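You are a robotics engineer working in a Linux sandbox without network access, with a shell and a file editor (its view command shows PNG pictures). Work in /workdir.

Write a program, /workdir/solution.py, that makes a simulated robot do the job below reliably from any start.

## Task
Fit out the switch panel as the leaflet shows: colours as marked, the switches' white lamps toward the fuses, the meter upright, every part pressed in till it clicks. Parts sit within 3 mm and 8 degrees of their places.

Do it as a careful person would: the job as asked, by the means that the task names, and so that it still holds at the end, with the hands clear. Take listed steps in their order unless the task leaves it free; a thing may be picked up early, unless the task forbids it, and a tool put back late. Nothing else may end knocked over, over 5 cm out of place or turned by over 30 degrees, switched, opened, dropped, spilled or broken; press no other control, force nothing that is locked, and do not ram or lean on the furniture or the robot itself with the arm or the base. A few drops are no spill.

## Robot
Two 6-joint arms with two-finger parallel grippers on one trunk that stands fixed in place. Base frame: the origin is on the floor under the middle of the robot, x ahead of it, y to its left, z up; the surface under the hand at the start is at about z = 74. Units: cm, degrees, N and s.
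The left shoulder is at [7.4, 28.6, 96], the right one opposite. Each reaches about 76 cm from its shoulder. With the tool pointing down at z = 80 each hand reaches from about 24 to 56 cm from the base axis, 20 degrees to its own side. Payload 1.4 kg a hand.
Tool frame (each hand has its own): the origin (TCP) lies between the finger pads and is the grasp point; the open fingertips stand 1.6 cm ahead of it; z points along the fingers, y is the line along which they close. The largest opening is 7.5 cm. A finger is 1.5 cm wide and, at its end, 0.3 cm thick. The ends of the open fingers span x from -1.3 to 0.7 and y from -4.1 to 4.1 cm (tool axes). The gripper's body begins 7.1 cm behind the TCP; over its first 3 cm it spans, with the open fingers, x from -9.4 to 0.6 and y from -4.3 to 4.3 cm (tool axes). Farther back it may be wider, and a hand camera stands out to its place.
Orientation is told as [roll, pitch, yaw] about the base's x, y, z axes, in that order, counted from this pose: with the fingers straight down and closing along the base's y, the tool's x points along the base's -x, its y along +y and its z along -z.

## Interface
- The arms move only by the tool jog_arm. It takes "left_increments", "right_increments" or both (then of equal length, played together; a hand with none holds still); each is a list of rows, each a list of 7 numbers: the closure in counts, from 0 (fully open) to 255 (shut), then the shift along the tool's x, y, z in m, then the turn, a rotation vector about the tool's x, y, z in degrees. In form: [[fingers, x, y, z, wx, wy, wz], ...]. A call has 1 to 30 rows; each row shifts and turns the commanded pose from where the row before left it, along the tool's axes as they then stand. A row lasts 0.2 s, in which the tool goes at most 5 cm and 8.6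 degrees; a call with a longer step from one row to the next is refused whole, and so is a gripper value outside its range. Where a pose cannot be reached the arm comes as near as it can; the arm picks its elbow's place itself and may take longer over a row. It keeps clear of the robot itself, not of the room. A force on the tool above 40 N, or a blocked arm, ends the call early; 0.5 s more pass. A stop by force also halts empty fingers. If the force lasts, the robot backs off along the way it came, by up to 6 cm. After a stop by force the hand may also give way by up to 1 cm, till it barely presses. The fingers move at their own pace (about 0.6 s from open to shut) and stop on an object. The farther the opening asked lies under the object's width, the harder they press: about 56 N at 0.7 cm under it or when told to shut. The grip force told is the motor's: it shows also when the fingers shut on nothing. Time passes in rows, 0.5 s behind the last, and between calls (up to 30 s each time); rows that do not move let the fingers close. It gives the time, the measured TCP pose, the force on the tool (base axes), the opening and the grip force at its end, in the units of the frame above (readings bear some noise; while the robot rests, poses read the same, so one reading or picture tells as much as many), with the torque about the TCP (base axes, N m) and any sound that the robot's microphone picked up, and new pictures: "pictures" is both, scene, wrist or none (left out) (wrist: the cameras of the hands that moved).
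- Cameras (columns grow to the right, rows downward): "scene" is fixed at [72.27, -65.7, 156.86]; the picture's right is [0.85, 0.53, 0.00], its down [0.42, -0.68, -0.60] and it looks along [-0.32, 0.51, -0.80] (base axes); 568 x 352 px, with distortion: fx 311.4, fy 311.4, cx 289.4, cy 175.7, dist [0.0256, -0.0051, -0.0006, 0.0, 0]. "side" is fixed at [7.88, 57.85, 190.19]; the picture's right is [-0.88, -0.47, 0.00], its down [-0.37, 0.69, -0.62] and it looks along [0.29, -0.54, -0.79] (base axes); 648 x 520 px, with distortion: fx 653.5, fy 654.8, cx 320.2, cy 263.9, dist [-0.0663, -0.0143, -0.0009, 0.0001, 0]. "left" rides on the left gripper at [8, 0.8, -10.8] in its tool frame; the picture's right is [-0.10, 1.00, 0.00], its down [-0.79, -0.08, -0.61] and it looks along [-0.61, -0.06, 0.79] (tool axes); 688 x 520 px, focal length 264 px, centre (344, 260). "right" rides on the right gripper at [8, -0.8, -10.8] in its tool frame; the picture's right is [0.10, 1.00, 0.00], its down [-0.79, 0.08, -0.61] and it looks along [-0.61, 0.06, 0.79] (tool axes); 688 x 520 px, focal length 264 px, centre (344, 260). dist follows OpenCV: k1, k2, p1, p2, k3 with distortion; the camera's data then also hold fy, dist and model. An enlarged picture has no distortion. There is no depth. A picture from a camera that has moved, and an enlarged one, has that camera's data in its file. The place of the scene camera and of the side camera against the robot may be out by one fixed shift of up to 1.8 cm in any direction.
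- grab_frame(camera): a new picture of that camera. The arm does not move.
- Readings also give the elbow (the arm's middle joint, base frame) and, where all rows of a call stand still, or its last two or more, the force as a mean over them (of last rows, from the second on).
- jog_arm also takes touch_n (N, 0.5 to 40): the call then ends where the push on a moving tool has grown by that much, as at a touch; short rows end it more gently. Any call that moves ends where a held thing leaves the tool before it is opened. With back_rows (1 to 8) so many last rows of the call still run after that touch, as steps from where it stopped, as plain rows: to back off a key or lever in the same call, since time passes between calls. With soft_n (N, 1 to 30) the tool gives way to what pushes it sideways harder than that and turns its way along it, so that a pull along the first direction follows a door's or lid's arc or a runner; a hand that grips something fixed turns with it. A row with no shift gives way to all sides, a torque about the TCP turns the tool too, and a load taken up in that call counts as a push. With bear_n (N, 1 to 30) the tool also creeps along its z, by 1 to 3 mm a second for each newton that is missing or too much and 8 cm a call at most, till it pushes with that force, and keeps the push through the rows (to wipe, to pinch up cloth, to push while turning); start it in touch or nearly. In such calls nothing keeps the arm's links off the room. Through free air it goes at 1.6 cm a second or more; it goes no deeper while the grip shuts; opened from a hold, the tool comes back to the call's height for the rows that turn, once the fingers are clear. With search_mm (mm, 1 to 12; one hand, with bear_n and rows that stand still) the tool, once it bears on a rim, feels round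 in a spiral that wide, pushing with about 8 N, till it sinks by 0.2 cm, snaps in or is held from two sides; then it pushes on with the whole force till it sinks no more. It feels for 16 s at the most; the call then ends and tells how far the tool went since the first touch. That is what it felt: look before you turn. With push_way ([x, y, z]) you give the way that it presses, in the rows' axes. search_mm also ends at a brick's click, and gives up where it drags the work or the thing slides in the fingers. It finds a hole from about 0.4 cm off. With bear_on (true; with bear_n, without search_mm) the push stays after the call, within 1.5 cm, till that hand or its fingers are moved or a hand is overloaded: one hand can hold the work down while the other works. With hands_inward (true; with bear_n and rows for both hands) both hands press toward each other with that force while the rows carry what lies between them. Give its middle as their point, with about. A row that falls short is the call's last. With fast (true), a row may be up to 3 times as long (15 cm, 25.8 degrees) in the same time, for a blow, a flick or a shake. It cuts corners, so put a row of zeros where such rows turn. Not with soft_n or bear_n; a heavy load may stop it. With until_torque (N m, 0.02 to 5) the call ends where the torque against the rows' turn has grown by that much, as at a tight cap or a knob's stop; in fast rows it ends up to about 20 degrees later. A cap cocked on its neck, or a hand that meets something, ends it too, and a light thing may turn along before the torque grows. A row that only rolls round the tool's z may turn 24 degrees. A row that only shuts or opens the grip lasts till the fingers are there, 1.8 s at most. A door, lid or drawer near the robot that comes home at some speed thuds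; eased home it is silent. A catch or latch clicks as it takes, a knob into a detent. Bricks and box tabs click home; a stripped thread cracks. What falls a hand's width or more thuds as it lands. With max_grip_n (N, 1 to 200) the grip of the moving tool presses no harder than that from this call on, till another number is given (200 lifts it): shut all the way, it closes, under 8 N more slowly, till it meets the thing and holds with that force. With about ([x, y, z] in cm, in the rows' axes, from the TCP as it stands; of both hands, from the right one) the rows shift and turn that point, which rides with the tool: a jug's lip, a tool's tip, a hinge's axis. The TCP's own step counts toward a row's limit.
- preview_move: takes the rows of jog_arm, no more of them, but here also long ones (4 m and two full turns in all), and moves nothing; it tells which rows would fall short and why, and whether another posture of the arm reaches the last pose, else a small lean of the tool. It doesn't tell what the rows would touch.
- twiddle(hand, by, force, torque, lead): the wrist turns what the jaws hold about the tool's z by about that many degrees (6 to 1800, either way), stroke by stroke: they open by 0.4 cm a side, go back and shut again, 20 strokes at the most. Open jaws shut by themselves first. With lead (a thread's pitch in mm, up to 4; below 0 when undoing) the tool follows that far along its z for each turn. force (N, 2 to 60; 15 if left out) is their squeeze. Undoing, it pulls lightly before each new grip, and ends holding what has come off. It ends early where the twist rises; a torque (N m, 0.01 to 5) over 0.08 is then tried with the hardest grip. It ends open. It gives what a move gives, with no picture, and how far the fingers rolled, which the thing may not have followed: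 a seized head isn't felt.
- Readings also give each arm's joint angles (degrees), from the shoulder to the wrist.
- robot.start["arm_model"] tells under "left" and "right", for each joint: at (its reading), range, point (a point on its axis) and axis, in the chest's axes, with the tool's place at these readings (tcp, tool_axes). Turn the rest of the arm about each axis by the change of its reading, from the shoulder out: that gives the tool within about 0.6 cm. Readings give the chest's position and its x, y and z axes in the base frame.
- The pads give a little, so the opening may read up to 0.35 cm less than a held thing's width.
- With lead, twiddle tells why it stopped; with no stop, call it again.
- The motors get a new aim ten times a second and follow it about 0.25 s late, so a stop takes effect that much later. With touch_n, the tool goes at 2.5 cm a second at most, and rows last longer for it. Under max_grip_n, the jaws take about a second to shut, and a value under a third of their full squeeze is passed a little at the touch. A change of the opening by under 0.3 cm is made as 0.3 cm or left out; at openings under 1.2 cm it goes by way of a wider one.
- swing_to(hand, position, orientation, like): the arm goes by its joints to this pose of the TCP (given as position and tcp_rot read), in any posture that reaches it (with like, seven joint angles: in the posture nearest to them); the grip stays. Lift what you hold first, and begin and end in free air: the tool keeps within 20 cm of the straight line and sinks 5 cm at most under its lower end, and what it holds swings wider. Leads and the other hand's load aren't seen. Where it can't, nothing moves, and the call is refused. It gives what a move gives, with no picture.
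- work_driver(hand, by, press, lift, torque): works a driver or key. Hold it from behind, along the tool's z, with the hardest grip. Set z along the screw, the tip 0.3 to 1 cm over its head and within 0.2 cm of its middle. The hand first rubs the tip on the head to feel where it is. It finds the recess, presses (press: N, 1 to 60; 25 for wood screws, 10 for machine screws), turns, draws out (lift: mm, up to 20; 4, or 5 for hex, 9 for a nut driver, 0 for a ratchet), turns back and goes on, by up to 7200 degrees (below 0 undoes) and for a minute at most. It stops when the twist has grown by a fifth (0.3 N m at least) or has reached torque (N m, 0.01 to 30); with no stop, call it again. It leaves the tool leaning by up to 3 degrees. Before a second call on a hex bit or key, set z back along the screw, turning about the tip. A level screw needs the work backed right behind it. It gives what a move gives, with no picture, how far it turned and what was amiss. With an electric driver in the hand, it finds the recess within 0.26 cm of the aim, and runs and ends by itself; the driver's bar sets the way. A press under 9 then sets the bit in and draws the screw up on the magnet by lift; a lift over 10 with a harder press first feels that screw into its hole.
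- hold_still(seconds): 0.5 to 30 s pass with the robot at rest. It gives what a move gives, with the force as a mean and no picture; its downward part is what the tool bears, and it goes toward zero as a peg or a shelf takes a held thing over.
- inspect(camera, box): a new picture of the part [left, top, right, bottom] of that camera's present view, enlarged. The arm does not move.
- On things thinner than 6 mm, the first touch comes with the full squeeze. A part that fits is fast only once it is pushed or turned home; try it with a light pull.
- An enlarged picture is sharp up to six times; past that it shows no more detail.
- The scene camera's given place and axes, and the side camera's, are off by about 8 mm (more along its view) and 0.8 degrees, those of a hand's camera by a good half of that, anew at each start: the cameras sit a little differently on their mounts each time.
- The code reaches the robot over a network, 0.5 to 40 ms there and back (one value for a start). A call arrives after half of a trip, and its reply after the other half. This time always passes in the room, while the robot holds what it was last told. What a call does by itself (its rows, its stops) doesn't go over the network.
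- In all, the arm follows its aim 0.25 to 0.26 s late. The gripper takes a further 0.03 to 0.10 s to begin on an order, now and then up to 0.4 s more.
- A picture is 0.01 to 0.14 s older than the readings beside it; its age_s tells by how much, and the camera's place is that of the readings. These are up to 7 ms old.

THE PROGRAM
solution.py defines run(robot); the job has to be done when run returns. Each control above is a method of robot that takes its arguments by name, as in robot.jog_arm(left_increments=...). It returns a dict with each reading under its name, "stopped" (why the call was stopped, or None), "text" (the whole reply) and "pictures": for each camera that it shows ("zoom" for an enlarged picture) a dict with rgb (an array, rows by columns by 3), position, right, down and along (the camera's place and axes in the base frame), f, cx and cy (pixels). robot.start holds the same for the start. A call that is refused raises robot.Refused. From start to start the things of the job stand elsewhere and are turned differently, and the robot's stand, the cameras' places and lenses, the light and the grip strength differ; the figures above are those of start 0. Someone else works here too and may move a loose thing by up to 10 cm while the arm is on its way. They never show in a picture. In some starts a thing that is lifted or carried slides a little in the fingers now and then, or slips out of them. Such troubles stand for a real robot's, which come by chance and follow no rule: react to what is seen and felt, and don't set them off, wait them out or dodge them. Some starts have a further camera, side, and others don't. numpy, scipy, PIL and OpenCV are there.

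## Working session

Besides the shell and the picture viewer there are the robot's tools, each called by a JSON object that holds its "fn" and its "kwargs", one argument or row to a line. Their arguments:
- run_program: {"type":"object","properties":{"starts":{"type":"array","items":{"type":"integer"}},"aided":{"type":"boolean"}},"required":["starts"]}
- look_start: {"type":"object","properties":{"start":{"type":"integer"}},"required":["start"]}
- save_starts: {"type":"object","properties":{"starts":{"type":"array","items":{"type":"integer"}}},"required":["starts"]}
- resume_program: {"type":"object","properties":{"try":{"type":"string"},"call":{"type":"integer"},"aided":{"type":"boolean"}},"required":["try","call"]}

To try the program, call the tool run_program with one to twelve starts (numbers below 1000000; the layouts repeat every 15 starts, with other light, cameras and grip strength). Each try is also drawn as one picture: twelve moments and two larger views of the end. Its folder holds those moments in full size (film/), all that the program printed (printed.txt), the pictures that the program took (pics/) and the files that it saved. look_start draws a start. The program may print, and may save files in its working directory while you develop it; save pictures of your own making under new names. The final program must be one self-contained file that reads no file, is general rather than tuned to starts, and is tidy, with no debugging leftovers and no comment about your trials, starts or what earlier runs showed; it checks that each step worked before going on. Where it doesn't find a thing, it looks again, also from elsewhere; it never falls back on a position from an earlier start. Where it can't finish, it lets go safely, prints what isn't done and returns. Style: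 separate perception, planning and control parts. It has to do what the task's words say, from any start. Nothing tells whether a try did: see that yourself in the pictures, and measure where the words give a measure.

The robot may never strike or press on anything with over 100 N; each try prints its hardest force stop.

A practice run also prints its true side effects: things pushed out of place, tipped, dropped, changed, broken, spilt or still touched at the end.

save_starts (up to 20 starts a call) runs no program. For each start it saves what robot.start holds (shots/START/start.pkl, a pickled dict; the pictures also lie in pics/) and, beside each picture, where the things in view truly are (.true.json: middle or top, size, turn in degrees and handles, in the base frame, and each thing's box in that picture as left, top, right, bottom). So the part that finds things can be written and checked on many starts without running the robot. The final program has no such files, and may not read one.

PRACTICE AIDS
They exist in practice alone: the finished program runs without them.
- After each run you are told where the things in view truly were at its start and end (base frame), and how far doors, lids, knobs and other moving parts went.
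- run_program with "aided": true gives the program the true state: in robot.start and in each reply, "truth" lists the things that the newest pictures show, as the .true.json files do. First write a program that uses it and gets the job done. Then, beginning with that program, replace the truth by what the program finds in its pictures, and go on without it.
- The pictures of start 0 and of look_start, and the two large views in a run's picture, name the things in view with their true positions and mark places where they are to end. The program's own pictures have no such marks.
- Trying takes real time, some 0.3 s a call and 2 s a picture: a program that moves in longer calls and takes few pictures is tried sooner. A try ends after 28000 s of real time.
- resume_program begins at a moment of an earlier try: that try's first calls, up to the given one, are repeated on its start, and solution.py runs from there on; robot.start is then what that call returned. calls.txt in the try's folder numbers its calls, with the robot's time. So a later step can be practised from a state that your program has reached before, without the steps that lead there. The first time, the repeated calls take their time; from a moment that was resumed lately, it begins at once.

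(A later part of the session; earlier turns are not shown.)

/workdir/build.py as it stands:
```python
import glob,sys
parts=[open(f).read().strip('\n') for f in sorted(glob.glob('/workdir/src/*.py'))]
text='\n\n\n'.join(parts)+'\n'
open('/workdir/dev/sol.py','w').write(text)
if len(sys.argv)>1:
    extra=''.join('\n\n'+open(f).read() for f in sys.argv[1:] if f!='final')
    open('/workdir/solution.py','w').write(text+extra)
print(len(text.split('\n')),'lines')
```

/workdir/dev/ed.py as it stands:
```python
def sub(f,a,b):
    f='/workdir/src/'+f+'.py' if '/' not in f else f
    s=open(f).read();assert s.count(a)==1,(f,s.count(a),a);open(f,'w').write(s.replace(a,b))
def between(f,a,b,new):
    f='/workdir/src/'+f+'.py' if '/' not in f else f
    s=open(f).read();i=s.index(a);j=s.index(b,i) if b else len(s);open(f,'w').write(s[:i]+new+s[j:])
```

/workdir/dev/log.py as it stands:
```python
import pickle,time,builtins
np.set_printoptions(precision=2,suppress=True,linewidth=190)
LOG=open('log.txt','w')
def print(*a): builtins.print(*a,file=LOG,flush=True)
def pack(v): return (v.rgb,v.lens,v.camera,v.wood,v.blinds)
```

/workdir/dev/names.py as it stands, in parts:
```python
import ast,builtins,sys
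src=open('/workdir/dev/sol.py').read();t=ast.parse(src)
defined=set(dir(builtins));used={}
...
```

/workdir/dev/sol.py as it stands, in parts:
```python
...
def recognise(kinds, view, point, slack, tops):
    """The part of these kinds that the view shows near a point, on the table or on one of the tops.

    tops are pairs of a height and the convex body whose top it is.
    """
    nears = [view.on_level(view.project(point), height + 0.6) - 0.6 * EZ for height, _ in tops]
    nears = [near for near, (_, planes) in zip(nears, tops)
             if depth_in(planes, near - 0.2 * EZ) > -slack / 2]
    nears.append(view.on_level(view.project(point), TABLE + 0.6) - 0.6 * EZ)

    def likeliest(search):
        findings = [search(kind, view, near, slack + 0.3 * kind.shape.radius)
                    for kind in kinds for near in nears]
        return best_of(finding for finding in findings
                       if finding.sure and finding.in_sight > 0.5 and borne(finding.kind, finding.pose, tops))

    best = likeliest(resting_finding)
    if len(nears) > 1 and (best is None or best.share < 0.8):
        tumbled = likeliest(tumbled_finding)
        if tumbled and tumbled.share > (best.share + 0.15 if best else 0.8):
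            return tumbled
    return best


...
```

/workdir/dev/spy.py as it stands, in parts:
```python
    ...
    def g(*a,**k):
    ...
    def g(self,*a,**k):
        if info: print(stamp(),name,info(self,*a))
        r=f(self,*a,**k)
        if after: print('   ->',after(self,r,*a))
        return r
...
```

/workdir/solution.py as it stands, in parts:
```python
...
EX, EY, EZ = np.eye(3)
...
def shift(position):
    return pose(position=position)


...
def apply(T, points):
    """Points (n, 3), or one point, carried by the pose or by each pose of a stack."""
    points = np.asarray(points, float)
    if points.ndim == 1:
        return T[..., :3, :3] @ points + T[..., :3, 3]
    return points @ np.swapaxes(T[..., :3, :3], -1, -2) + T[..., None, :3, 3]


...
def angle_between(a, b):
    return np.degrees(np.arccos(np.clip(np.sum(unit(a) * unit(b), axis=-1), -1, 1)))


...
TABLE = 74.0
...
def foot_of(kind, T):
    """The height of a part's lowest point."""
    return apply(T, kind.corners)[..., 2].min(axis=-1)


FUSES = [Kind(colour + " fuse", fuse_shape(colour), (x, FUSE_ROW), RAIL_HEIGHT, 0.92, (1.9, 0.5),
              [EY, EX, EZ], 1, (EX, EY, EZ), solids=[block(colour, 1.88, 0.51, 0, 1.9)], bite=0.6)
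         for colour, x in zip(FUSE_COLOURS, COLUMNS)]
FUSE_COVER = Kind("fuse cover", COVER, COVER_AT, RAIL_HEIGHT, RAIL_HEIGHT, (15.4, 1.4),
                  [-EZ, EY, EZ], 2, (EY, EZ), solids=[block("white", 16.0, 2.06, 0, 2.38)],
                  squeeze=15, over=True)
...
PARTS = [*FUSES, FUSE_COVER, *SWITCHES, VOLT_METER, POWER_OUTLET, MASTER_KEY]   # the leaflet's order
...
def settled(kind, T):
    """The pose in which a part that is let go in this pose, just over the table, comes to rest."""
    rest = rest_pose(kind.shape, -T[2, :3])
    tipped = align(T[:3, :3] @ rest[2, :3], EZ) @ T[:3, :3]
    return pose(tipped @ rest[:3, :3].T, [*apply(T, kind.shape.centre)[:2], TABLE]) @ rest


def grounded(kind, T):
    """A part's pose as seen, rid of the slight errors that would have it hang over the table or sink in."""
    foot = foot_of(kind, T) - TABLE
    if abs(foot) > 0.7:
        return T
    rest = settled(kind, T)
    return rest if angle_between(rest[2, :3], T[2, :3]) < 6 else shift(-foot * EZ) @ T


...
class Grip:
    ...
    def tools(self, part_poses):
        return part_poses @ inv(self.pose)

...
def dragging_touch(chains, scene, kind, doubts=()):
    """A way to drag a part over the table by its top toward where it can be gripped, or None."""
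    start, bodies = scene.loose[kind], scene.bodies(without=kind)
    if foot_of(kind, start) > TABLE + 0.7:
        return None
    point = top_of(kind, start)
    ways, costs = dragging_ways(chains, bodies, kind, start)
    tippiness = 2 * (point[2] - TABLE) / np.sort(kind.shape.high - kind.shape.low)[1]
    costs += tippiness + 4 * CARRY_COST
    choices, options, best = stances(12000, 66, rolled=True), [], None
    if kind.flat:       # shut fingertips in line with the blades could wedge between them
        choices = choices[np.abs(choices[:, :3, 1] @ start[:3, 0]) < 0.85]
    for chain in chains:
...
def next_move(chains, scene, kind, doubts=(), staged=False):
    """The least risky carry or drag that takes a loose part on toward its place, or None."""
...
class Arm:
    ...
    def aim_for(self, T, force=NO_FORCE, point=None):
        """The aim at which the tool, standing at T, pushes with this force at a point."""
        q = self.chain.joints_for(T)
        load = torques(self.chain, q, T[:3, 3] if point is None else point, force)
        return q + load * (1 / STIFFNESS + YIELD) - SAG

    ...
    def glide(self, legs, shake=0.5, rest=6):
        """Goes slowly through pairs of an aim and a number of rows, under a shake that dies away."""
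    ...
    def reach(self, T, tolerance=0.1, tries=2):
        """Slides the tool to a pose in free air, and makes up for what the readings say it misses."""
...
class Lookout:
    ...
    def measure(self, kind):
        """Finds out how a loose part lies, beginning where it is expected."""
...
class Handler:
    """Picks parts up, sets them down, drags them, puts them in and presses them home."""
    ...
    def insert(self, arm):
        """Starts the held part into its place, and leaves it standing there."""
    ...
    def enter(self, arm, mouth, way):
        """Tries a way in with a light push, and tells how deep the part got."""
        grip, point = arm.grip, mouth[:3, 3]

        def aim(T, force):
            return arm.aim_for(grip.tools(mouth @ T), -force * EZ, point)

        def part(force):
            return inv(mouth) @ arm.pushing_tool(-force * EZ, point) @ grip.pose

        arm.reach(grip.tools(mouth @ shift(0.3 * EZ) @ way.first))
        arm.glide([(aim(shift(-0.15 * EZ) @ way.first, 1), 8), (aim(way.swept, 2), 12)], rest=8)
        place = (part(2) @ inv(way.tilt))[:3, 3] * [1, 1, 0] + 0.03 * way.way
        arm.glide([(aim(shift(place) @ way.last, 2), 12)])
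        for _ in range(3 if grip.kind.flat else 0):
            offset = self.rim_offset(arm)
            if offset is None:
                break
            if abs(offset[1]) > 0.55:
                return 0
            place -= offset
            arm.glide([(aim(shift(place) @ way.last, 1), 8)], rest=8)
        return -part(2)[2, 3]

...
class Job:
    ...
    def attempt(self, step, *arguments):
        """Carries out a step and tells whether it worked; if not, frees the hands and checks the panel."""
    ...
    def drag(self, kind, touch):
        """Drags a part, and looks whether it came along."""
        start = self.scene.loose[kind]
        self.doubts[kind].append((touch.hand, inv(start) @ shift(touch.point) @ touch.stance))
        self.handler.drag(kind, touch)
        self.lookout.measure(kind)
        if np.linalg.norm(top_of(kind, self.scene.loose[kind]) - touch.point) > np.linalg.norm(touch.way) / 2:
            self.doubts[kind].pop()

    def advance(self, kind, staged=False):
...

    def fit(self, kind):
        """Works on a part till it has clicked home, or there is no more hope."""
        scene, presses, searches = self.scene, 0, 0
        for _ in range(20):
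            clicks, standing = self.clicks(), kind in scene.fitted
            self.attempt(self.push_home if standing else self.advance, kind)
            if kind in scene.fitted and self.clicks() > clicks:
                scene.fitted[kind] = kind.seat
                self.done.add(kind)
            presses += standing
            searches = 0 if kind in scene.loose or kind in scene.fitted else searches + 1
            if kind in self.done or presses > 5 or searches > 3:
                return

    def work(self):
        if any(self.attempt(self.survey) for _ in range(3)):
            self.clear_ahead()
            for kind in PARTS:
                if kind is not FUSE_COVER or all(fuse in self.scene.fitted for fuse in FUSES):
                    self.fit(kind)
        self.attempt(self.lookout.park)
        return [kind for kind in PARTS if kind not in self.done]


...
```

```bash
cd /workdir && cat > /tmp/e.py <<'EOF'
import sys; sys.path.insert(0,'/workdir/dev')
from ed import *
sub('j_handling','''        for _ in range(3 if grip.kind.flat else 0):
''','''        for astray in (0.55, 0.4, 0.3) if grip.kind.flat else ():
''')
sub('j_handling','abs(offset[1]) > 0.55','abs(offset[1]) > astray')
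sub('f3_recognising','''        if tumbled and tumbled.share > (best.share + 0.15 if best else 0.8):
''','''        if tumbled and tumbled.share > max(best.share + 0.15 if best else 0, 0.88):
''')
sub('k_job','''        self.lookout.measure(kind)
        move = next_move(self.chains, self.scene, kind, self.doubts[kind], staged)
''','''        self.lookout.measure(kind)
        staged = staged or not on_table(kind, self.scene.loose[kind])
        move = next_move(self.chains, self.scene, kind, self.doubts[kind], staged)
''')
sub('d_catalogue','''    return apply(T, kind.corners)[..., 2].min(axis=-1)
''','''    return apply(T, kind.corners)[..., 2].min(axis=-1)


def on_table(kind, T):
    return abs(foot_of(kind, T) - TABLE) < 0.7
''')
sub('g4_touches','''    if foot_of(kind, start) > TABLE + 0.7:
''','''    if not on_table(kind, start):
''')
sub('f3_recognising','''    foot = foot_of(kind, T) - TABLE
    if abs(foot) > 0.7:
        return T
    rest = settled(kind, T)
    return rest if angle_between(rest[2, :3], T[2, :3]) < 6 else shift(-foot * EZ) @ T
''','''    if not on_table(kind, T):
        return T
    rest = settled(kind, T)
    return rest if angle_between(rest[2, :3], T[2, :3]) < 6 else shift((TABLE - foot_of(kind, T)) * EZ) @ T
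''')
between('k_job','    def fit(self, kind):','    def work(self):','''    def fit(self, kind):
        """Works on a part till it has clicked home or hope is gone; one that stays proud is put in anew."""
        scene, presses, searches = self.scene, 0, 0
        for _ in range(24):
            clicks, standing = self.clicks(), kind in scene.fitted
            self.attempt(self.push_home if standing else self.advance, kind)
            if kind in scene.fitted and self.clicks() > clicks:
                scene.fitted[kind] = kind.seat
                self.done.add(kind)
            presses = presses + 1 if standing else 0
            searches = 0 if kind in scene.loose or kind in scene.fitted else searches + 1
            if kind in self.done or presses > 5 or searches > 3:
                return
            if presses > 3 and kind in scene.fitted and scene.fitted[kind][2, 3] > kind.seat[2, 3] + 0.3:
                scene.loose[kind] = scene.panel @ scene.fitted.pop(kind)

''')
EOF
python3 /tmp/e.py && cat > dev/y11.py <<'EOF'
# probe: first entries are spoiled on purpose, to practise recovery
CAP=2700
import zlib
_enter=Handler.enter;SPOILED=set();RNG=[];CHOSEN=[]
FUSE_OFFS=[(0,-.8),(0,.8),(0,-1.05),(0,1.05),(.7,0),(-.7,0),(0,-.45),(0,.45),(.3,-.6),(0,-.9)]
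def _bad(s,arm,mouth,way):
    k=arm.grip.kind
    if not RNG:
        RNG.append(np.random.default_rng(zlib.crc32(str(arm.robot.start['right_position']).encode()+str(arm.wood).encode())));r=RNG[0]
        CHOSEN.extend([FUSES[i] for i in r.choice(4,2,replace=False)]+[FUSE_COVER]+[PARTS[5+r.integers(4)],PARTS[9+r.integers(3)]])
    r=RNG[0]
    if k in SPOILED or k not in CHOSEN: return _enter(s,arm,mouth,way)
    SPOILED.add(k)
    if k.flat: off=FUSE_OFFS[r.integers(len(FUSE_OFFS))]
    elif k.over: off=[(.45,0),(-.45,0),(.3,0),(-.3,0),(0,.3),(0,-.3)][r.integers(6)]
    else: a=r.uniform(0,6.28);d=r.uniform(.4,1.3);off=(d*np.cos(a),d*np.sin(a))
    print('   SPOIL',k.name,off)
    T=mouth@shift([*off,0]);g=arm.grip
    arm.reach(g.tools(T@shift(.3*EZ)@way.slant))
    if k.flat or k.over:
        arm.glide([(arm.aim_for(g.tools(T@way.slant@shift(-.6*EZ)),-1.*EZ,T[:3,3]),10)],shake=.2)
    return .6
Handler.enter=_bad
EOF
python3 dev/names.py; python3 build.py dev/log.py dev/spy.py dev/y11.py && python3 -c "import ast;ast.parse(open('solution.py').read())" && cd /tmp && python3 -c "
import sys;sys.path.insert(0,'/workdir');import solution" && echo ok; cd /workdir
```

```text
undefined []
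unused []
unread attrs []
long lines 0
2801 lines
ok
```

{"fn": "run_program", "kwargs": {
  "starts": [64,65,66,67,68,69,70,71,72,73,74,75]
}}

```text
start 64: the program crashed; ended at 11 s after 7 calls; force stops 0; side effects: none; picture: runs/033_start64/film.png
truly, at the start (base frame, cm): yellow panel switch middle [33.3, 17.5, 75.2], turned -158.0 degrees; orange panel fuse middle [53.8, -33.8, 74.2], turned 161.0 degrees; blue panel switch middle [70.3, 35.8, 75.2], turned -164.0 degrees; red panel fuse middle [51.0, -24.6, 74.2], turned -85.0 degrees; green panel switch middle [56.4, 26.0, 75.2], turned -107.0 degrees; blue panel fuse middle [75.3, -29.1, 74.2], turned -145.0 degrees; red panel switch middle [43.7, 29.0, 75.2], turned 136.0 degrees; yellow panel fuse middle [70.2, -20.4, 74.2], turned 34.0 degrees; volt meter middle [65.4, -1.8, 75.4], turned -129.0 degrees; round power outlet middle [41.1, -2.7, 75.5], turned 147.0 degrees; master key middle [61.8, -39.7, 74.9], turned -40.0 degrees; fuse cover middle [70.0, 15.8, 75.2], turned 96.0 degrees; switch panel middle [53.5, 5.0, 76.4], turned -90.0 degrees
truly, at the end (base frame, cm): yellow panel switch middle [33.3, 17.5, 75.2], turned -158.0 degrees; orange panel fuse middle [53.8, -33.8, 74.2], turned 161.0 degrees; blue panel switch middle [70.3, 35.8, 75.2], turned -164.0 degrees; red panel fuse middle [51.0, -24.6, 74.2], turned -85.0 degrees; green panel switch middle [56.4, 26.0, 75.2], turned -107.0 degrees; blue panel fuse middle [75.3, -29.1, 74.2], turned -145.0 degrees; red panel switch middle [43.7, 29.0, 75.2], turned 136.0 degrees; yellow panel fuse middle [70.2, -20.4, 74.2], turned 34.0 degrees; volt meter middle [65.4, -1.8, 75.4], turned -129.0 degrees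; round power outlet middle [41.1, -2.7, 75.5], turned 147.0 degrees; master key middle [61.8, -39.7, 74.9], turned -40.0 degrees; fuse cover middle [70.0, 15.8, 75.2], turned 96.0 degrees; switch panel middle [53.5, 5.0, 76.4], turned -90.0 degrees
Traceback (most recent call last):
  File "solution.py", line 2912, in run
    try: _run(Counted(robot))
         ~~~~^^^^^^^^^^^^^^^^
  File "solution.py", line 2796, in run
    left_over = Job(robot).work()
  File "solution.py", line 2786, in work
    if any(self.attempt(self.survey) for _ in range(3)):
       ~~~^^^^^^^^^^^^^^^^^^^^^^^^^^^^^^^^^^^^^^^^^^^^^
  File "solution.py", line 2786, in <genexpr>
    if any(self.attempt(self.survey) for _ in range(3)):
           ~~~~~~~~~~~~^^^^^^^^^^^^^
  File "solution.py", line 2868, in _attempt
    return _att(J,logged,*a)
  File "solution.py", line 2704, in attempt
    if self.works(step, *arguments):
       ~~~~~~~~~~^^^^^^^^^^^^^^^^^^
  File "solution.py", line 2696, in works
    step(*arguments)
    ~~~~^^^^^^^^^^^^
  File "solution.py", line 2863, in logged
    try: step(*a)
         ~~~~^^^^
  File "solution.py", line 2713, in survey
    self.lookout.stand_by()
    ~~~~~~~~~~~~~~~~~~~~~^^
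  File "solution.py", line 2228, in stand_by
    self.sight_fingertips(arm)
    ~~~~~~~~~~~~~~~~~~~~~^^^^^
  File "solution.py", line 2263, in sight_fingertips
    ray = find_fingertip(arm.look_at(apply(arm.tool, [tip])), arm.tool, tip)
  File "solution.py", line 873, in find_fingertip
    patch = Patch(view, apply(tool, tip), 1.0, 100)
TypeError: Patch.__init__() missing 1 required positional argument: 'is_level'

start 65: the program crashed; ended at 11 s after 7 calls; force stops 0; side effects: none; picture: runs/033_start65/film.png
truly, at the start (base frame, cm): yellow panel switch middle [36.2, 30.2, 75.2], turned -84.0 degrees; orange panel fuse middle [36.8, -14.9, 74.2], turned 42.0 degrees; blue panel switch middle [47.4, 36.1, 75.2], turned -45.0 degrees; red panel fuse middle [57.1, 13.3, 74.2], turned -82.0 degrees; green panel switch middle [62.1, 24.6, 75.2], turned 60.0 degrees; blue panel fuse middle [35.5, 11.5, 74.2], turned 28.0 degrees; red panel switch middle [62.4, 11.7, 75.2], turned 146.0 degrees; yellow panel fuse middle [77.2, -15.2, 74.2], turned -108.0 degrees; volt meter middle [32.8, -3.5, 75.4], turned -125.0 degrees; round power outlet middle [43.9, -29.1, 75.5], turned -79.0 degrees; master key middle [61.4, -1.8, 74.9], turned -55.0 degrees; fuse cover middle [60.5, 44.0, 75.2], turned 119.0 degrees; switch panel middle [48.5, 10.0, 76.4], turned -90.0 degrees
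truly, at the end (base frame, cm): yellow panel switch middle [36.2, 30.2, 75.2], turned -84.0 degrees; orange panel fuse middle [36.8, -14.9, 74.2], turned 42.0 degrees; blue panel switch middle [47.4, 36.1, 75.2], turned -45.0 degrees; red panel fuse middle [57.1, 13.3, 74.2], turned -82.0 degrees; green panel switch middle [62.1, 24.6, 75.2], turned 60.0 degrees; blue panel fuse middle [35.5, 11.5, 74.2], turned 28.0 degrees; red panel switch middle [62.4, 11.7, 75.2], turned 146.0 degrees; yellow panel fuse middle [77.2, -15.2, 74.2], turned -108.0 degrees; volt meter middle [32.8, -3.5, 75.4], turned -125.0 degrees; round power outlet middle [43.9, -29.1, 75.5], turned -79.0 degrees; master key middle [61.4, -1.8, 74.9], turned -55.0 degrees; fuse cover middle [60.5, 44.0, 75.2], turned 119.0 degrees; switch panel middle [48.5, 10.0, 76.4], turned -90.0 degrees; panel leaflet middle [80.4, 9.7, 87.3], turned -84.0 degrees
Traceback (most recent call last):
  File "solution.py", line 2912, in run
    try: _run(Counted(robot))
         ~~~~^^^^^^^^^^^^^^^^
  File "solution.py", line 2796, in run
    left_over = Job(robot).work()
  File "solution.py", line 2786, in work
    if any(self.attempt(self.survey) for _ in range(3)):
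       ~~~^^^^^^^^^^^^^^^^^^^^^^^^^^^^^^^^^^^^^^^^^^^^^
  File "solution.py", line 2786, in <genexpr>
    if any(self.attempt(self.survey) for _ in range(3)):
           ~~~~~~~~~~~~^^^^^^^^^^^^^
  File "solution.py", line 2868, in _attempt
    return _att(J,logged,*a)
  File "solution.py", line 2704, in attempt
    if self.works(step, *arguments):
       ~~~~~~~~~~^^^^^^^^^^^^^^^^^^
  File "solution.py", line 2696, in works
    step(*arguments)
    ~~~~^^^^^^^^^^^^
  File "solution.py", line 2863, in logged
    try: step(*a)
         ~~~~^^^^
  File "solution.py", line 2713, in survey
    self.lookout.stand_by()
    ~~~~~~~~~~~~~~~~~~~~~^^
  File "solution.py", line 2228, in stand_by
    self.sight_fingertips(arm)
    ~~~~~~~~~~~~~~~~~~~~~^^^^^
  File "solution.py", line 2263, in sight_fingertips
    ray = find_fingertip(arm.look_at(apply(arm.tool, [tip])), arm.tool, tip)
  File "solution.py", line 873, in find_fingertip
    patch = Patch(view, apply(tool, tip), 1.0, 100)
TypeError: Patch.__init__() missing 1 required positional argument: 'is_level'

start 66: the program crashed; ended at 11 s after 7 calls; force stops 0; side effects: none; picture: runs/033_start66/film.png
truly, at the start (base frame, cm): yellow panel switch middle [62.1, 14.5, 75.2], turned 10.0 degrees; orange panel fuse middle [64.2, -14.5, 74.2], turned -45.0 degrees; blue panel switch middle [36.2, 9.5, 75.2], turned 144.0 degrees; red panel fuse middle [37.8, -39.9, 74.2], turned 127.0 degrees; green panel switch middle [63.8, -25.5, 75.2], turned 142.0 degrees; blue panel fuse middle [65.0, -44.1, 74.2], turned 6.0 degrees; red panel switch middle [52.5, 9.7, 75.2], turned -30.0 degrees; yellow panel fuse middle [69.1, -56.1, 74.2], turned -154.0 degrees; volt meter middle [33.0, -26.1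, 75.4], turned 143.0 degrees; round power outlet middle [49.1, -52.5, 75.5], turned -15.0 degrees; master key middle [36.5, -46.8, 74.9], turned -25.0 degrees; fuse cover middle [62.2, -1.7, 75.2], turned -102.0 degrees; switch panel middle [48.5, -15.0, 76.4], turned -90.0 degrees; fuse block middle [57.5, -41.2, 74.8], turned -90.0 degrees
truly, at the end (base frame, cm): yellow panel switch middle [62.1, 14.5, 75.2], turned 10.0 degrees; orange panel fuse middle [64.2, -14.5, 74.2], turned -45.0 degrees; blue panel switch middle [36.2, 9.5, 75.2], turned 144.0 degrees; red panel fuse middle [37.8, -39.9, 74.2], turned 127.0 degrees; green panel switch middle [63.8, -25.5, 75.2], turned 142.0 degrees; blue panel fuse middle [65.0, -44.1, 74.2], turned 6.0 degrees; red panel switch middle [52.5, 9.7, 75.2], turned -30.0 degrees; yellow panel fuse middle [69.1, -56.1, 74.2], turned -154.0 degrees; volt meter middle [33.0, -26.1, 75.4], turned 143.0 degrees; round power outlet middle [49.1, -52.5, 75.5], turned -15.0 degrees; master key middle [36.5, -46.8, 74.9], turned -25.0 degrees; fuse cover middle [62.2, -1.7, 75.2], turned -102.0 degrees; fuse block middle [57.5, -41.2, 74.8], turned -90.0 degrees; switch panel middle [48.5, -15.0, 76.4], turned -90.0 degrees
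Traceback (most recent call last):
  File "solution.py", line 2912, in run
    try: _run(Counted(robot))
         ~~~~^^^^^^^^^^^^^^^^
  File "solution.py", line 2796, in run
    left_over = Job(robot).work()
  File "solution.py", line 2786, in work
    if any(self.attempt(self.survey) for _ in range(3)):
       ~~~^^^^^^^^^^^^^^^^^^^^^^^^^^^^^^^^^^^^^^^^^^^^^
  File "solution.py", line 2786, in <genexpr>
    if any(self.attempt(self.survey) for _ in range(3)):
           ~~~~~~~~~~~~^^^^^^^^^^^^^
  File "solution.py", line 2868, in _attempt
    return _att(J,logged,*a)
  File "solution.py", line 2704, in attempt
    if self.works(step, *arguments):
       ~~~~~~~~~~^^^^^^^^^^^^^^^^^^
  File "solution.py", line 2696, in works
    step(*arguments)
    ~~~~^^^^^^^^^^^^
  File "solution.py", line 2863, in logged
    try: step(*a)
         ~~~~^^^^
  File "solution.py", line 2713, in survey
    self.lookout.stand_by()
    ~~~~~~~~~~~~~~~~~~~~~^^
  File "solution.py", line 2228, in stand_by
    self.sight_fingertips(arm)
    ~~~~~~~~~~~~~~~~~~~~~^^^^^
  File "solution.py", line 2263, in sight_fingertips
    ray = find_fingertip(arm.look_at(apply(arm.tool, [tip])), arm.tool, tip)
  File "solution.py", line 873, in find_fingertip
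    patch = Patch(view, apply(tool, tip), 1.0, 100)
TypeError: Patch.__init__() missing 1 required positional argument: 'is_level'

start 67: the program crashed; ended at 12 s after 7 calls; force stops 0; side effects: none; picture: runs/033_start67/film.png
truly, at the start (base frame, cm): yellow panel switch middle [49.7, 19.9, 75.2], turned -4.0 degrees; orange panel fuse middle [34.7, -14.9, 74.2], turned 170.0 degrees; blue panel switch middle [64.2, -4.9, 75.2], turned 22.0 degrees; red panel fuse middle [58.1, -0.1, 74.2], turned -11.0 degrees; green panel switch middle [28.8, 17.0, 75.2], turned 133.0 degrees; blue panel fuse middle [65.1, -13.0, 74.2], turned 56.0 degrees; red panel switch middle [54.3, 14.1, 75.2], turned 90.0 degrees; yellow panel fuse middle [37.3, -20.7, 74.2], turned -63.0 degrees; volt meter middle [64.5, -31.3, 75.4], turned -180.0 degrees; round power outlet middle [32.4, -36.9, 75.5], turned -83.0 degrees; master key middle [49.2, -29.9, 74.9], turned 14.0 degrees; fuse cover middle [60.4, 29.7, 75.2], turned -96.0 degrees; switch panel middle [48.5, -5.0, 76.4], turned -90.0 degrees; fuse block middle [57.5, -31.2, 74.8], turned -90.0 degrees
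truly, at the end (base frame, cm): yellow panel switch middle [49.7, 19.9, 75.2], turned -4.0 degrees; orange panel fuse middle [34.7, -14.9, 74.2], turned 170.0 degrees; blue panel switch middle [64.2, -4.9, 75.2], turned 22.0 degrees; red panel fuse middle [58.1, -0.1, 74.2], turned -11.0 degrees; green panel switch middle [28.8, 17.0, 75.2], turned 133.0 degrees; blue panel fuse middle [65.1, -13.0, 74.2], turned 56.0 degrees; red panel switch middle [54.3, 14.1, 75.2], turned 90.0 degrees; yellow panel fuse middle [37.3, -20.7, 74.2], turned -63.0 degrees; volt meter middle [64.5, -31.3, 75.4], turned -180.0 degrees; round power outlet middle [32.4, -36.9, 75.5], turned -83.0 degrees; master key middle [49.2, -29.9, 74.9], turned 14.0 degrees; fuse cover middle [60.4, 29.7, 75.2], turned -96.0 degrees; switch panel middle [48.5, -5.0, 76.4], turned -90.0 degrees
Traceback (most recent call last):
  File "solution.py", line 2912, in run
    try: _run(Counted(robot))
         ~~~~^^^^^^^^^^^^^^^^
  File "solution.py", line 2796, in run
    left_over = Job(robot).work()
  File "solution.py", line 2786, in work
    if any(self.attempt(self.survey) for _ in range(3)):
       ~~~^^^^^^^^^^^^^^^^^^^^^^^^^^^^^^^^^^^^^^^^^^^^^
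  File "solution.py", line 2786, in <genexpr>
    if any(self.attempt(self.survey) for _ in range(3)):
           ~~~~~~~~~~~~^^^^^^^^^^^^^
  File "solution.py", line 2868, in _attempt
    return _att(J,logged,*a)
  File "solution.py", line 2704, in attempt
    if self.works(step, *arguments):
       ~~~~~~~~~~^^^^^^^^^^^^^^^^^^
  File "solution.py", line 2696, in works
    step(*arguments)
    ~~~~^^^^^^^^^^^^
  File "solution.py", line 2863, in logged
    try: step(*a)
         ~~~~^^^^
  File "solution.py", line 2713, in survey
    self.lookout.stand_by()
    ~~~~~~~~~~~~~~~~~~~~~^^
  File "solution.py", line 2228, in stand_by
    self.sight_fingertips(arm)
    ~~~~~~~~~~~~~~~~~~~~~^^^^^
  File "solution.py", line 2263, in sight_fingertips
    ray = find_fingertip(arm.look_at(apply(arm.tool, [tip])), arm.tool, tip)
  File "solution.py", line 873, in find_fingertip
    patch = Patch(view, apply(tool, tip), 1.0, 100)
TypeError: Patch.__init__() missing 1 required positional argument: 'is_level'

start 68: the program crashed; ended at 11 s after 7 calls; force stops 0; side effects: none; picture: runs/033_start68/film.png
truly, at the start (base frame, cm): yellow panel switch middle [54.7, 16.7, 75.2], turned -10.0 degrees; orange panel fuse middle [67.0, -18.0, 74.2], turned -142.0 degrees; blue panel switch middle [49.8, 7.1, 75.2], turned 44.0 degrees; red panel fuse middle [43.2, -37.6, 74.2], turned -180.0 degrees; green panel switch middle [42.5, 20.5, 75.2], turned -76.0 degrees; blue panel fuse middle [49.0, -52.6, 74.2], turned 49.0 degrees; red panel switch middle [39.1, 4.0, 75.2], turned -42.0 degrees; yellow panel fuse middle [62.5, -36.1, 74.2], turned 93.0 degrees; volt meter middle [62.4, -3.2, 75.4], turned -34.0 degrees; round power outlet middle [48.2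, -38.1, 75.5], turned 71.0 degrees; master key middle [27.8, -25.1, 74.9], turned -29.0 degrees; fuse cover middle [62.1, 12.4, 75.2], turned -97.0 degrees; switch panel middle [48.5, -15.0, 76.4], turned -90.0 degrees; fuse block middle [57.5, -41.2, 74.8], turned -90.0 degrees
truly, at the end (base frame, cm): yellow panel switch middle [54.7, 16.7, 75.2], turned -10.0 degrees; orange panel fuse middle [67.0, -18.0, 74.2], turned -142.0 degrees; blue panel switch middle [49.8, 7.1, 75.2], turned 44.0 degrees; red panel fuse middle [43.2, -37.6, 74.2], turned -180.0 degrees; green panel switch middle [42.5, 20.5, 75.2], turned -76.0 degrees; blue panel fuse middle [49.0, -52.6, 74.2], turned 49.0 degrees; red panel switch middle [39.1, 4.0, 75.2], turned -42.0 degrees; yellow panel fuse middle [62.5, -36.1, 74.2], turned 93.0 degrees; volt meter middle [62.4, -3.2, 75.4], turned -34.0 degrees; round power outlet middle [48.2, -38.1, 75.5], turned 71.0 degrees; master key middle [27.8, -25.1, 74.9], turned -29.0 degrees; fuse cover middle [62.1, 12.4, 75.2], turned -97.0 degrees; switch panel middle [48.5, -15.0, 76.4], turned -90.0 degrees
Traceback (most recent call last):
  File "solution.py", line 2912, in run
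    try: _run(Counted(robot))
         ~~~~^^^^^^^^^^^^^^^^
  File "solution.py", line 2796, in run
    left_over = Job(robot).work()
  File "solution.py", line 2786, in work
    if any(self.attempt(self.survey) for _ in range(3)):
       ~~~^^^^^^^^^^^^^^^^^^^^^^^^^^^^^^^^^^^^^^^^^^^^^
  File "solution.py", line 2786, in <genexpr>
    if any(self.attempt(self.survey) for _ in range(3)):
           ~~~~~~~~~~~~^^^^^^^^^^^^^
  File "solution.py", line 2868, in _attempt
    return _att(J,logged,*a)
  File "solution.py", line 2704, in attempt
    if self.works(step, *arguments):
       ~~~~~~~~~~^^^^^^^^^^^^^^^^^^
  File "solution.py", line 2696, in works
    step(*arguments)
    ~~~~^^^^^^^^^^^^
  File "solution.py", line 2863, in logged
    try: step(*a)
         ~~~~^^^^
  File "solution.py", line 2713, in survey
    self.lookout.stand_by()
    ~~~~~~~~~~~~~~~~~~~~~^^
  File "solution.py", line 2228, in stand_by
    self.sight_fingertips(arm)
    ~~~~~~~~~~~~~~~~~~~~~^^^^^
  File "solution.py", line 2263, in sight_fingertips
    ray = find_fingertip(arm.look_at(apply(arm.tool, [tip])), arm.tool, tip)
  File "solution.py", line 873, in find_fingertip
    patch = Patch(view, apply(tool, tip), 1.0, 100)
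TypeError: Patch.__init__() missing 1 required positional argument: 'is_level'

start 69: the program crashed; ended at 11 s after 7 calls; force stops 0; side effects: none; picture: runs/033_start69/film.png
truly, at the start (base frame, cm): yellow panel switch middle [41.5, 6.9, 75.2], turned -94.0 degrees; orange panel fuse middle [67.0, -14.8, 74.2], turned -77.0 degrees; blue panel switch middle [57.7, 19.4, 75.2], turned -82.0 degrees; red panel fuse middle [62.0, -30.5, 74.2], turned -58.0 degrees; green panel switch middle [39.3, 17.0, 75.2], turned 68.0 degrees; blue panel fuse middle [65.4, -19.0, 74.2], turned -104.0 degrees; red panel switch middle [74.5, 5.9, 75.2], turned 106.0 degrees; yellow panel fuse middle [37.4, -25.2, 74.2], turned 17.0 degrees; volt meter middle [35.8, -44.3, 75.4], turned -71.0 degrees; round power outlet middle [39.8, -37.1, 75.5], turned 72.0 degrees; master key middle [52.1, -47.2, 75.1], turned 37.0 degrees; fuse cover middle [58.7, 5.7, 75.2], turned -21.0 degrees; switch panel middle [48.5, -15.0, 76.4], turned -90.0 degrees; fuse block middle [55.9, -45.4, 74.8], turned -82.0 degrees
truly, at the end (base frame, cm): yellow panel switch middle [41.5, 6.9, 75.2], turned -94.0 degrees; orange panel fuse middle [67.0, -14.8, 74.2], turned -77.0 degrees; blue panel switch middle [57.7, 19.4, 75.2], turned -82.0 degrees; red panel fuse middle [62.0, -30.5, 74.2], turned -58.0 degrees; green panel switch middle [39.3, 17.0, 75.2], turned 68.0 degrees; blue panel fuse middle [65.4, -19.0, 74.2], turned -104.0 degrees; red panel switch middle [74.5, 5.9, 75.2], turned 106.0 degrees; yellow panel fuse middle [37.4, -25.2, 74.2], turned 17.0 degrees; volt meter middle [35.8, -44.3, 75.4], turned -71.0 degrees; round power outlet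 middle [39.8, -37.1, 75.5], turned 72.0 degrees; master key middle [52.1, -47.2, 75.1], turned 37.0 degrees; fuse cover middle [58.7, 5.7, 75.2], turned -21.0 degrees; switch panel middle [48.5, -15.0, 76.4], turned -90.0 degrees; fuse block middle [55.9, -45.4, 74.8], turned -82.0 degrees
Traceback (most recent call last):
  File "solution.py", line 2912, in run
    try: _run(Counted(robot))
         ~~~~^^^^^^^^^^^^^^^^
  File "solution.py", line 2796, in run
    left_over = Job(robot).work()
  File "solution.py", line 2786, in work
    if any(self.attempt(self.survey) for _ in range(3)):
       ~~~^^^^^^^^^^^^^^^^^^^^^^^^^^^^^^^^^^^^^^^^^^^^^
  File "solution.py", line 2786, in <genexpr>
    if any(self.attempt(self.survey) for _ in range(3)):
           ~~~~~~~~~~~~^^^^^^^^^^^^^
  File "solution.py", line 2868, in _attempt
    return _att(J,logged,*a)
  File "solution.py", line 2704, in attempt
    if self.works(step, *arguments):
       ~~~~~~~~~~^^^^^^^^^^^^^^^^^^
  File "solution.py", line 2696, in works
    step(*arguments)
    ~~~~^^^^^^^^^^^^
  File "solution.py", line 2863, in logged
    try: step(*a)
         ~~~~^^^^
  File "solution.py", line 2713, in survey
    self.lookout.stand_by()
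    ~~~~~~~~~~~~~~~~~~~~~^^
  File "solution.py", line 2228, in stand_by
    self.sight_fingertips(arm)
    ~~~~~~~~~~~~~~~~~~~~~^^^^^
  File "solution.py", line 2263, in sight_fingertips
    ray = find_fingertip(arm.look_at(apply(arm.tool, [tip])), arm.tool, tip)
  File "solution.py", line 873, in find_fingertip
    patch = Patch(view, apply(tool, tip), 1.0, 100)
TypeError: Patch.__init__() missing 1 required positional argument: 'is_level'

start 70: the program crashed; ended at 12 s after 7 calls; force stops 0; side effects: none; picture: runs/033_start70/film.png
truly, at the start (base frame, cm): yellow panel switch middle [46.9, 4.5, 75.2], turned -31.0 degrees; orange panel fuse middle [76.6, -38.5, 74.2], turned 4.0 degrees; blue panel switch middle [64.0, -16.1, 75.2], turned -42.0 degrees; red panel fuse middle [67.9, -40.9, 74.2], turned -119.0 degrees; green panel switch middle [63.7, -9.0, 75.2], turned -31.0 degrees; blue panel fuse middle [61.5, -23.7, 74.2], turned -165.0 degrees; red panel switch middle [40.8, 21.1, 75.2], turned 117.0 degrees; yellow panel fuse middle [32.7, -24.4, 74.2], turned -83.0 degrees; volt meter middle [41.6, -52.4, 75.4], turned 156.0 degrees; round power outlet middle [42.6, -59.4, 75.5], turned 20.0 degrees; master key middle [44.0, -39.3, 74.9], turned -36.0 degrees; fuse cover middle [65.5, 15.0, 75.2], turned -163.0 degrees; switch panel middle [48.5, -15.0, 76.4], turned -90.0 degrees; fuse block middle [57.5, -41.2, 74.8], turned -90.0 degrees
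truly, at the end (base frame, cm): yellow panel switch middle [46.9, 4.5, 75.2], turned -31.0 degrees; orange panel fuse middle [76.6, -38.5, 74.2], turned 4.0 degrees; blue panel switch middle [64.0, -16.1, 75.2], turned -42.0 degrees; red panel fuse middle [67.9, -40.9, 74.2], turned -119.0 degrees; green panel switch middle [63.7, -9.0, 75.2], turned -31.0 degrees; blue panel fuse middle [61.5, -23.7, 74.2], turned -165.0 degrees; red panel switch middle [40.8, 21.1, 75.2], turned 117.0 degrees; yellow panel fuse middle [32.7, -24.4, 74.2], turned -83.0 degrees; volt meter middle [41.6, -52.4, 75.4], turned 156.0 degrees; round power outlet middle [42.6, -59.4, 75.5], turned 20.0 degrees; master key middle [44.0, -39.3, 74.9], turned -36.0 degrees; fuse cover middle [65.5, 15.0, 75.2], turned -163.0 degrees; switch panel middle [48.5, -15.0, 76.4], turned -90.0 degrees
Traceback (most recent call last):
  File "solution.py", line 2912, in run
    try: _run(Counted(robot))
         ~~~~^^^^^^^^^^^^^^^^
  File "solution.py", line 2796, in run
    left_over = Job(robot).work()
  File "solution.py", line 2786, in work
    if any(self.attempt(self.survey) for _ in range(3)):
       ~~~^^^^^^^^^^^^^^^^^^^^^^^^^^^^^^^^^^^^^^^^^^^^^
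  File "solution.py", line 2786, in <genexpr>
    if any(self.attempt(self.survey) for _ in range(3)):
           ~~~~~~~~~~~~^^^^^^^^^^^^^
  File "solution.py", line 2868, in _attempt
    return _att(J,logged,*a)
  File "solution.py", line 2704, in attempt
    if self.works(step, *arguments):
       ~~~~~~~~~~^^^^^^^^^^^^^^^^^^
  File "solution.py", line 2696, in works
    step(*arguments)
    ~~~~^^^^^^^^^^^^
  File "solution.py", line 2863, in logged
    try: step(*a)
         ~~~~^^^^
  File "solution.py", line 2713, in survey
    self.lookout.stand_by()
    ~~~~~~~~~~~~~~~~~~~~~^^
  File "solution.py", line 2228, in stand_by
    self.sight_fingertips(arm)
    ~~~~~~~~~~~~~~~~~~~~~^^^^^
  File "solution.py", line 2263, in sight_fingertips
    ray = find_fingertip(arm.look_at(apply(arm.tool, [tip])), arm.tool, tip)
  File "solution.py", line 873, in find_fingertip
    patch = Patch(view, apply(tool, tip), 1.0, 100)
TypeError: Patch.__init__() missing 1 required positional argument: 'is_level'

start 71: the program crashed; ended at 12 s after 7 calls; force stops 0; side effects: none; picture: runs/033_start71/film.png
truly, at the start (base frame, cm): yellow panel switch middle [65.1, -8.1, 75.2], turned 52.0 degrees; orange panel fuse middle [53.1, -47.9, 74.2], turned -72.0 degrees; blue panel switch middle [33.8, 3.8, 75.2], turned -166.0 degrees; red panel fuse middle [61.0, -20.4, 74.2], turned -88.0 degrees; green panel switch middle [36.9, 12.2, 75.2], turned 119.0 degrees; blue panel fuse middle [32.7, -25.5, 74.2], turned 134.0 degrees; red panel switch middle [30.1, 18.6, 75.2], turned -164.0 degrees; yellow panel fuse middle [62.3, -33.4, 74.2], turned -48.0 degrees; volt meter middle [48.5, -39.8, 75.4], turned -95.0 degrees; round power outlet middle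 [46.0, -30.2, 75.5], turned 144.0 degrees; master key middle [41.0, -40.3, 74.9], turned -13.0 degrees; fuse cover middle [64.5, 9.4, 75.2], turned 179.0 degrees; switch panel middle [48.5, -10.0, 76.4], turned -90.0 degrees; fuse block middle [57.5, -36.2, 74.8], turned -90.0 degrees
truly, at the end (base frame, cm): yellow panel switch middle [65.1, -8.1, 75.2], turned 52.0 degrees; orange panel fuse middle [53.1, -47.9, 74.2], turned -72.0 degrees; blue panel switch middle [33.8, 3.8, 75.2], turned -166.0 degrees; red panel fuse middle [61.0, -20.4, 74.2], turned -88.0 degrees; green panel switch middle [36.9, 12.2, 75.2], turned 119.0 degrees; blue panel fuse middle [32.7, -25.5, 74.2], turned 134.0 degrees; red panel switch middle [30.1, 18.6, 75.2], turned -164.0 degrees; yellow panel fuse middle [62.3, -33.4, 74.2], turned -48.0 degrees; volt meter middle [48.5, -39.8, 75.4], turned -95.0 degrees; round power outlet middle [46.0, -30.2, 75.5], turned 144.0 degrees; master key middle [41.0, -40.3, 74.9], turned -13.0 degrees; fuse cover middle [64.5, 9.4, 75.2], turned 179.0 degrees; switch panel middle [48.5, -10.0, 76.4], turned -90.0 degrees
Traceback (most recent call last):
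  File "solution.py", line 2912, in run
    try: _run(Counted(robot))
         ~~~~^^^^^^^^^^^^^^^^
  File "solution.py", line 2796, in run
    left_over = Job(robot).work()
  File "solution.py", line 2786, in work
    if any(self.attempt(self.survey) for _ in range(3)):
       ~~~^^^^^^^^^^^^^^^^^^^^^^^^^^^^^^^^^^^^^^^^^^^^^
  File "solution.py", line 2786, in <genexpr>
    if any(self.attempt(self.survey) for _ in range(3)):
           ~~~~~~~~~~~~^^^^^^^^^^^^^
  File "solution.py", line 2868, in _attempt
    return _att(J,logged,*a)
  File "solution.py", line 2704, in attempt
    if self.works(step, *arguments):
       ~~~~~~~~~~^^^^^^^^^^^^^^^^^^
  File "solution.py", line 2696, in works
    step(*arguments)
    ~~~~^^^^^^^^^^^^
  File "solution.py", line 2863, in logged
    try: step(*a)
         ~~~~^^^^
  File "solution.py", line 2713, in survey
    self.lookout.stand_by()
    ~~~~~~~~~~~~~~~~~~~~~^^
  File "solution.py", line 2228, in stand_by
    self.sight_fingertips(arm)
    ~~~~~~~~~~~~~~~~~~~~~^^^^^
  File "solution.py", line 2263, in sight_fingertips
    ray = find_fingertip(arm.look_at(apply(arm.tool, [tip])), arm.tool, tip)
  File "solution.py", line 873, in find_fingertip
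    patch = Patch(view, apply(tool, tip), 1.0, 100)
TypeError: Patch.__init__() missing 1 required positional argument: 'is_level'

start 72: the program crashed; ended at 12 s after 7 calls; force stops 0; side effects: none; picture: runs/033_start72/film.png
truly, at the start (base frame, cm): yellow panel switch middle [45.0, 35.9, 75.2], turned -96.0 degrees; orange panel fuse middle [75.1, -23.1, 74.2], turned -43.0 degrees; blue panel switch middle [34.2, 9.4, 75.2], turned -107.0 degrees; red panel fuse middle [46.3, -21.5, 74.2], turned -130.0 degrees; green panel switch middle [38.1, 18.5, 75.2], turned 63.0 degrees; blue panel fuse middle [42.3, -33.2, 74.2], turned -174.0 degrees; red panel switch middle [60.8, 8.7, 75.2], turned 68.0 degrees; yellow panel fuse middle [50.8, -35.9, 74.2], turned 122.0 degrees; volt meter middle [64.3, -0.2, 75.4], turned 28.0 degrees; round power outlet middle [32.1, -17.8, 75.5], turned 0.0 degrees; master key middle [59.0, -7.1, 74.9], turned -152.0 degrees; fuse cover middle [57.2, 24.5, 75.2], turned -18.0 degrees; switch panel middle [48.5, 0.0, 76.4], turned -90.0 degrees; fuse block middle [57.5, -26.2, 74.8], turned -90.0 degrees
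truly, at the end (base frame, cm): yellow panel switch middle [45.0, 35.9, 75.2], turned -96.0 degrees; orange panel fuse middle [75.1, -23.1, 74.2], turned -43.0 degrees; blue panel switch middle [34.2, 9.4, 75.2], turned -107.0 degrees; red panel fuse middle [46.3, -21.5, 74.2], turned -130.0 degrees; green panel switch middle [38.1, 18.5, 75.2], turned 63.0 degrees; blue panel fuse middle [42.3, -33.2, 74.2], turned -174.0 degrees; red panel switch middle [60.8, 8.7, 75.2], turned 68.0 degrees; yellow panel fuse middle [50.8, -35.9, 74.2], turned 122.0 degrees; volt meter middle [64.3, -0.2, 75.4], turned 28.0 degrees; round power outlet middle [32.1, -17.8, 75.5], turned 0.0 degrees; master key middle [59.0, -7.1, 74.9], turned -152.0 degrees; fuse cover middle [57.2, 24.5, 75.2], turned -18.0 degrees; switch panel middle [48.5, 0.0, 76.4], turned -90.0 degrees; panel leaflet middle [80.3, 10.4, 87.3], turned -87.0 degrees
Traceback (most recent call last):
  File "solution.py", line 2912, in run
    try: _run(Counted(robot))
         ~~~~^^^^^^^^^^^^^^^^
  File "solution.py", line 2796, in run
    left_over = Job(robot).work()
  File "solution.py", line 2786, in work
    if any(self.attempt(self.survey) for _ in range(3)):
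       ~~~^^^^^^^^^^^^^^^^^^^^^^^^^^^^^^^^^^^^^^^^^^^^^
  File "solution.py", line 2786, in <genexpr>
    if any(self.attempt(self.survey) for _ in range(3)):
           ~~~~~~~~~~~~^^^^^^^^^^^^^
  File "solution.py", line 2868, in _attempt
    return _att(J,logged,*a)
  File "solution.py", line 2704, in attempt
    if self.works(step, *arguments):
       ~~~~~~~~~~^^^^^^^^^^^^^^^^^^
  File "solution.py", line 2696, in works
    step(*arguments)
    ~~~~^^^^^^^^^^^^
  File "solution.py", line 2863, in logged
    try: step(*a)
         ~~~~^^^^
  File "solution.py", line 2713, in survey
    self.lookout.stand_by()
    ~~~~~~~~~~~~~~~~~~~~~^^
  File "solution.py", line 2228, in stand_by
    self.sight_fingertips(arm)
    ~~~~~~~~~~~~~~~~~~~~~^^^^^
  File "solution.py", line 2263, in sight_fingertips
    ray = find_fingertip(arm.look_at(apply(arm.tool, [tip])), arm.tool, tip)
  File "solution.py", line 873, in find_fingertip
    patch = Patch(view, apply(tool, tip), 1.0, 100)
TypeError: Patch.__init__() missing 1 required positional argument: 'is_level'

start 73: the program crashed; ended at 12 s after 7 calls; force stops 0; side effects: none; picture: runs/033_start73/film.png
truly, at the start (base frame, cm): yellow panel switch middle [46.2, 20.7, 75.2], turned 172.0 degrees; orange panel fuse middle [64.3, -19.3, 74.2], turned -146.0 degrees; blue panel switch middle [49.2, 9.7, 75.2], turned -74.0 degrees; red panel fuse middle [50.9, -36.6, 74.2], turned -62.0 degrees; green panel switch middle [30.6, 12.0, 75.2], turned -176.0 degrees; blue panel fuse middle [42.3, -43.1, 74.2], turned 177.0 degrees; red panel switch middle [62.3, 15.4, 75.2], turned -119.0 degrees; yellow panel fuse middle [63.1, -28.9, 74.2], turned 122.0 degrees; volt meter middle [35.4, -31.9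, 75.4], turned 32.0 degrees; round power outlet middle [42.7, -33.3, 75.5], turned -142.0 degrees; master key middle [66.9, -44.1, 74.9], turned 168.0 degrees; fuse cover middle [63.7, 8.3, 75.2], turned -179.0 degrees; switch panel middle [48.5, -15.0, 76.4], turned -90.0 degrees; fuse block middle [57.5, -41.2, 74.8], turned -90.0 degrees
truly, at the end (base frame, cm): yellow panel switch middle [46.2, 20.7, 75.2], turned 172.0 degrees; orange panel fuse middle [64.3, -19.3, 74.2], turned -146.0 degrees; blue panel switch middle [49.2, 9.7, 75.2], turned -74.0 degrees; red panel fuse middle [50.9, -36.6, 74.2], turned -62.0 degrees; green panel switch middle [30.6, 12.0, 75.2], turned -176.0 degrees; blue panel fuse middle [42.3, -43.1, 74.2], turned 177.0 degrees; red panel switch middle [62.3, 15.4, 75.2], turned -119.0 degrees; yellow panel fuse middle [63.1, -28.9, 74.2], turned 122.0 degrees; volt meter middle [35.4, -31.9, 75.4], turned 32.0 degrees; round power outlet middle [42.7, -33.3, 75.5], turned -142.0 degrees; master key middle [66.9, -44.1, 74.9], turned 168.0 degrees; fuse cover middle [63.7, 8.3, 75.2], turned -179.0 degrees; switch panel middle [48.5, -15.0, 76.4], turned -90.0 degrees
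Traceback (most recent call last):
  File "solution.py", line 2912, in run
    try: _run(Counted(robot))
         ~~~~^^^^^^^^^^^^^^^^
  File "solution.py", line 2796, in run
    left_over = Job(robot).work()
  File "solution.py", line 2786, in work
    if any(self.attempt(self.survey) for _ in range(3)):
       ~~~^^^^^^^^^^^^^^^^^^^^^^^^^^^^^^^^^^^^^^^^^^^^^
  File "solution.py", line 2786, in <genexpr>
    if any(self.attempt(self.survey) for _ in range(3)):
           ~~~~~~~~~~~~^^^^^^^^^^^^^
  File "solution.py", line 2868, in _attempt
    return _att(J,logged,*a)
  File "solution.py", line 2704, in attempt
    if self.works(step, *arguments):
       ~~~~~~~~~~^^^^^^^^^^^^^^^^^^
  File "solution.py", line 2696, in works
    step(*arguments)
    ~~~~^^^^^^^^^^^^
  File "solution.py", line 2863, in logged
    try: step(*a)
         ~~~~^^^^
  File "solution.py", line 2713, in survey
    self.lookout.stand_by()
    ~~~~~~~~~~~~~~~~~~~~~^^
  File "solution.py", line 2228, in stand_by
    self.sight_fingertips(arm)
    ~~~~~~~~~~~~~~~~~~~~~^^^^^
  File "solution.py", line 2263, in sight_fingertips
    ray = find_fingertip(arm.look_at(apply(arm.tool, [tip])), arm.tool, tip)
  File "solution.py", line 873, in find_fingertip
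    patch = Patch(view, apply(tool, tip), 1.0, 100)
TypeError: Patch.__init__() missing 1 required positional argument: 'is_level'

start 74: the program crashed; ended at 12 s after 7 calls; force stops 0; side effects: none; picture: runs/033_start74/film.png
truly, at the start (base frame, cm): yellow panel switch middle [50.6, 16.7, 75.2], turned 16.0 degrees; orange panel fuse middle [37.1, -15.8, 74.2], turned 108.0 degrees; blue panel switch middle [40.4, 12.7, 75.2], turned 5.0 degrees; red panel fuse middle [60.6, -9.2, 74.2], turned -150.0 degrees; green panel switch middle [60.5, 7.4, 75.2], turned -120.0 degrees; blue panel fuse middle [40.6, -25.5, 74.2], turned -73.0 degrees; red panel switch middle [42.3, 35.9, 75.2], turned 64.0 degrees; yellow panel fuse middle [66.6, -41.6, 74.2], turned -54.0 degrees; volt meter middle [65.3, -35.3, 75.4], turned -130.0 degrees; round power outlet middle [33.4, -23.6, 75.5], turned -89.0 degrees; master key middle [28.3, -34.8, 74.9], turned -25.0 degrees; fuse cover middle [74.2, 18.6, 75.2], turned 134.0 degrees; switch panel middle [48.5, -5.0, 76.4], turned -90.0 degrees; fuse block middle [57.5, -31.2, 74.8], turned -90.0 degrees
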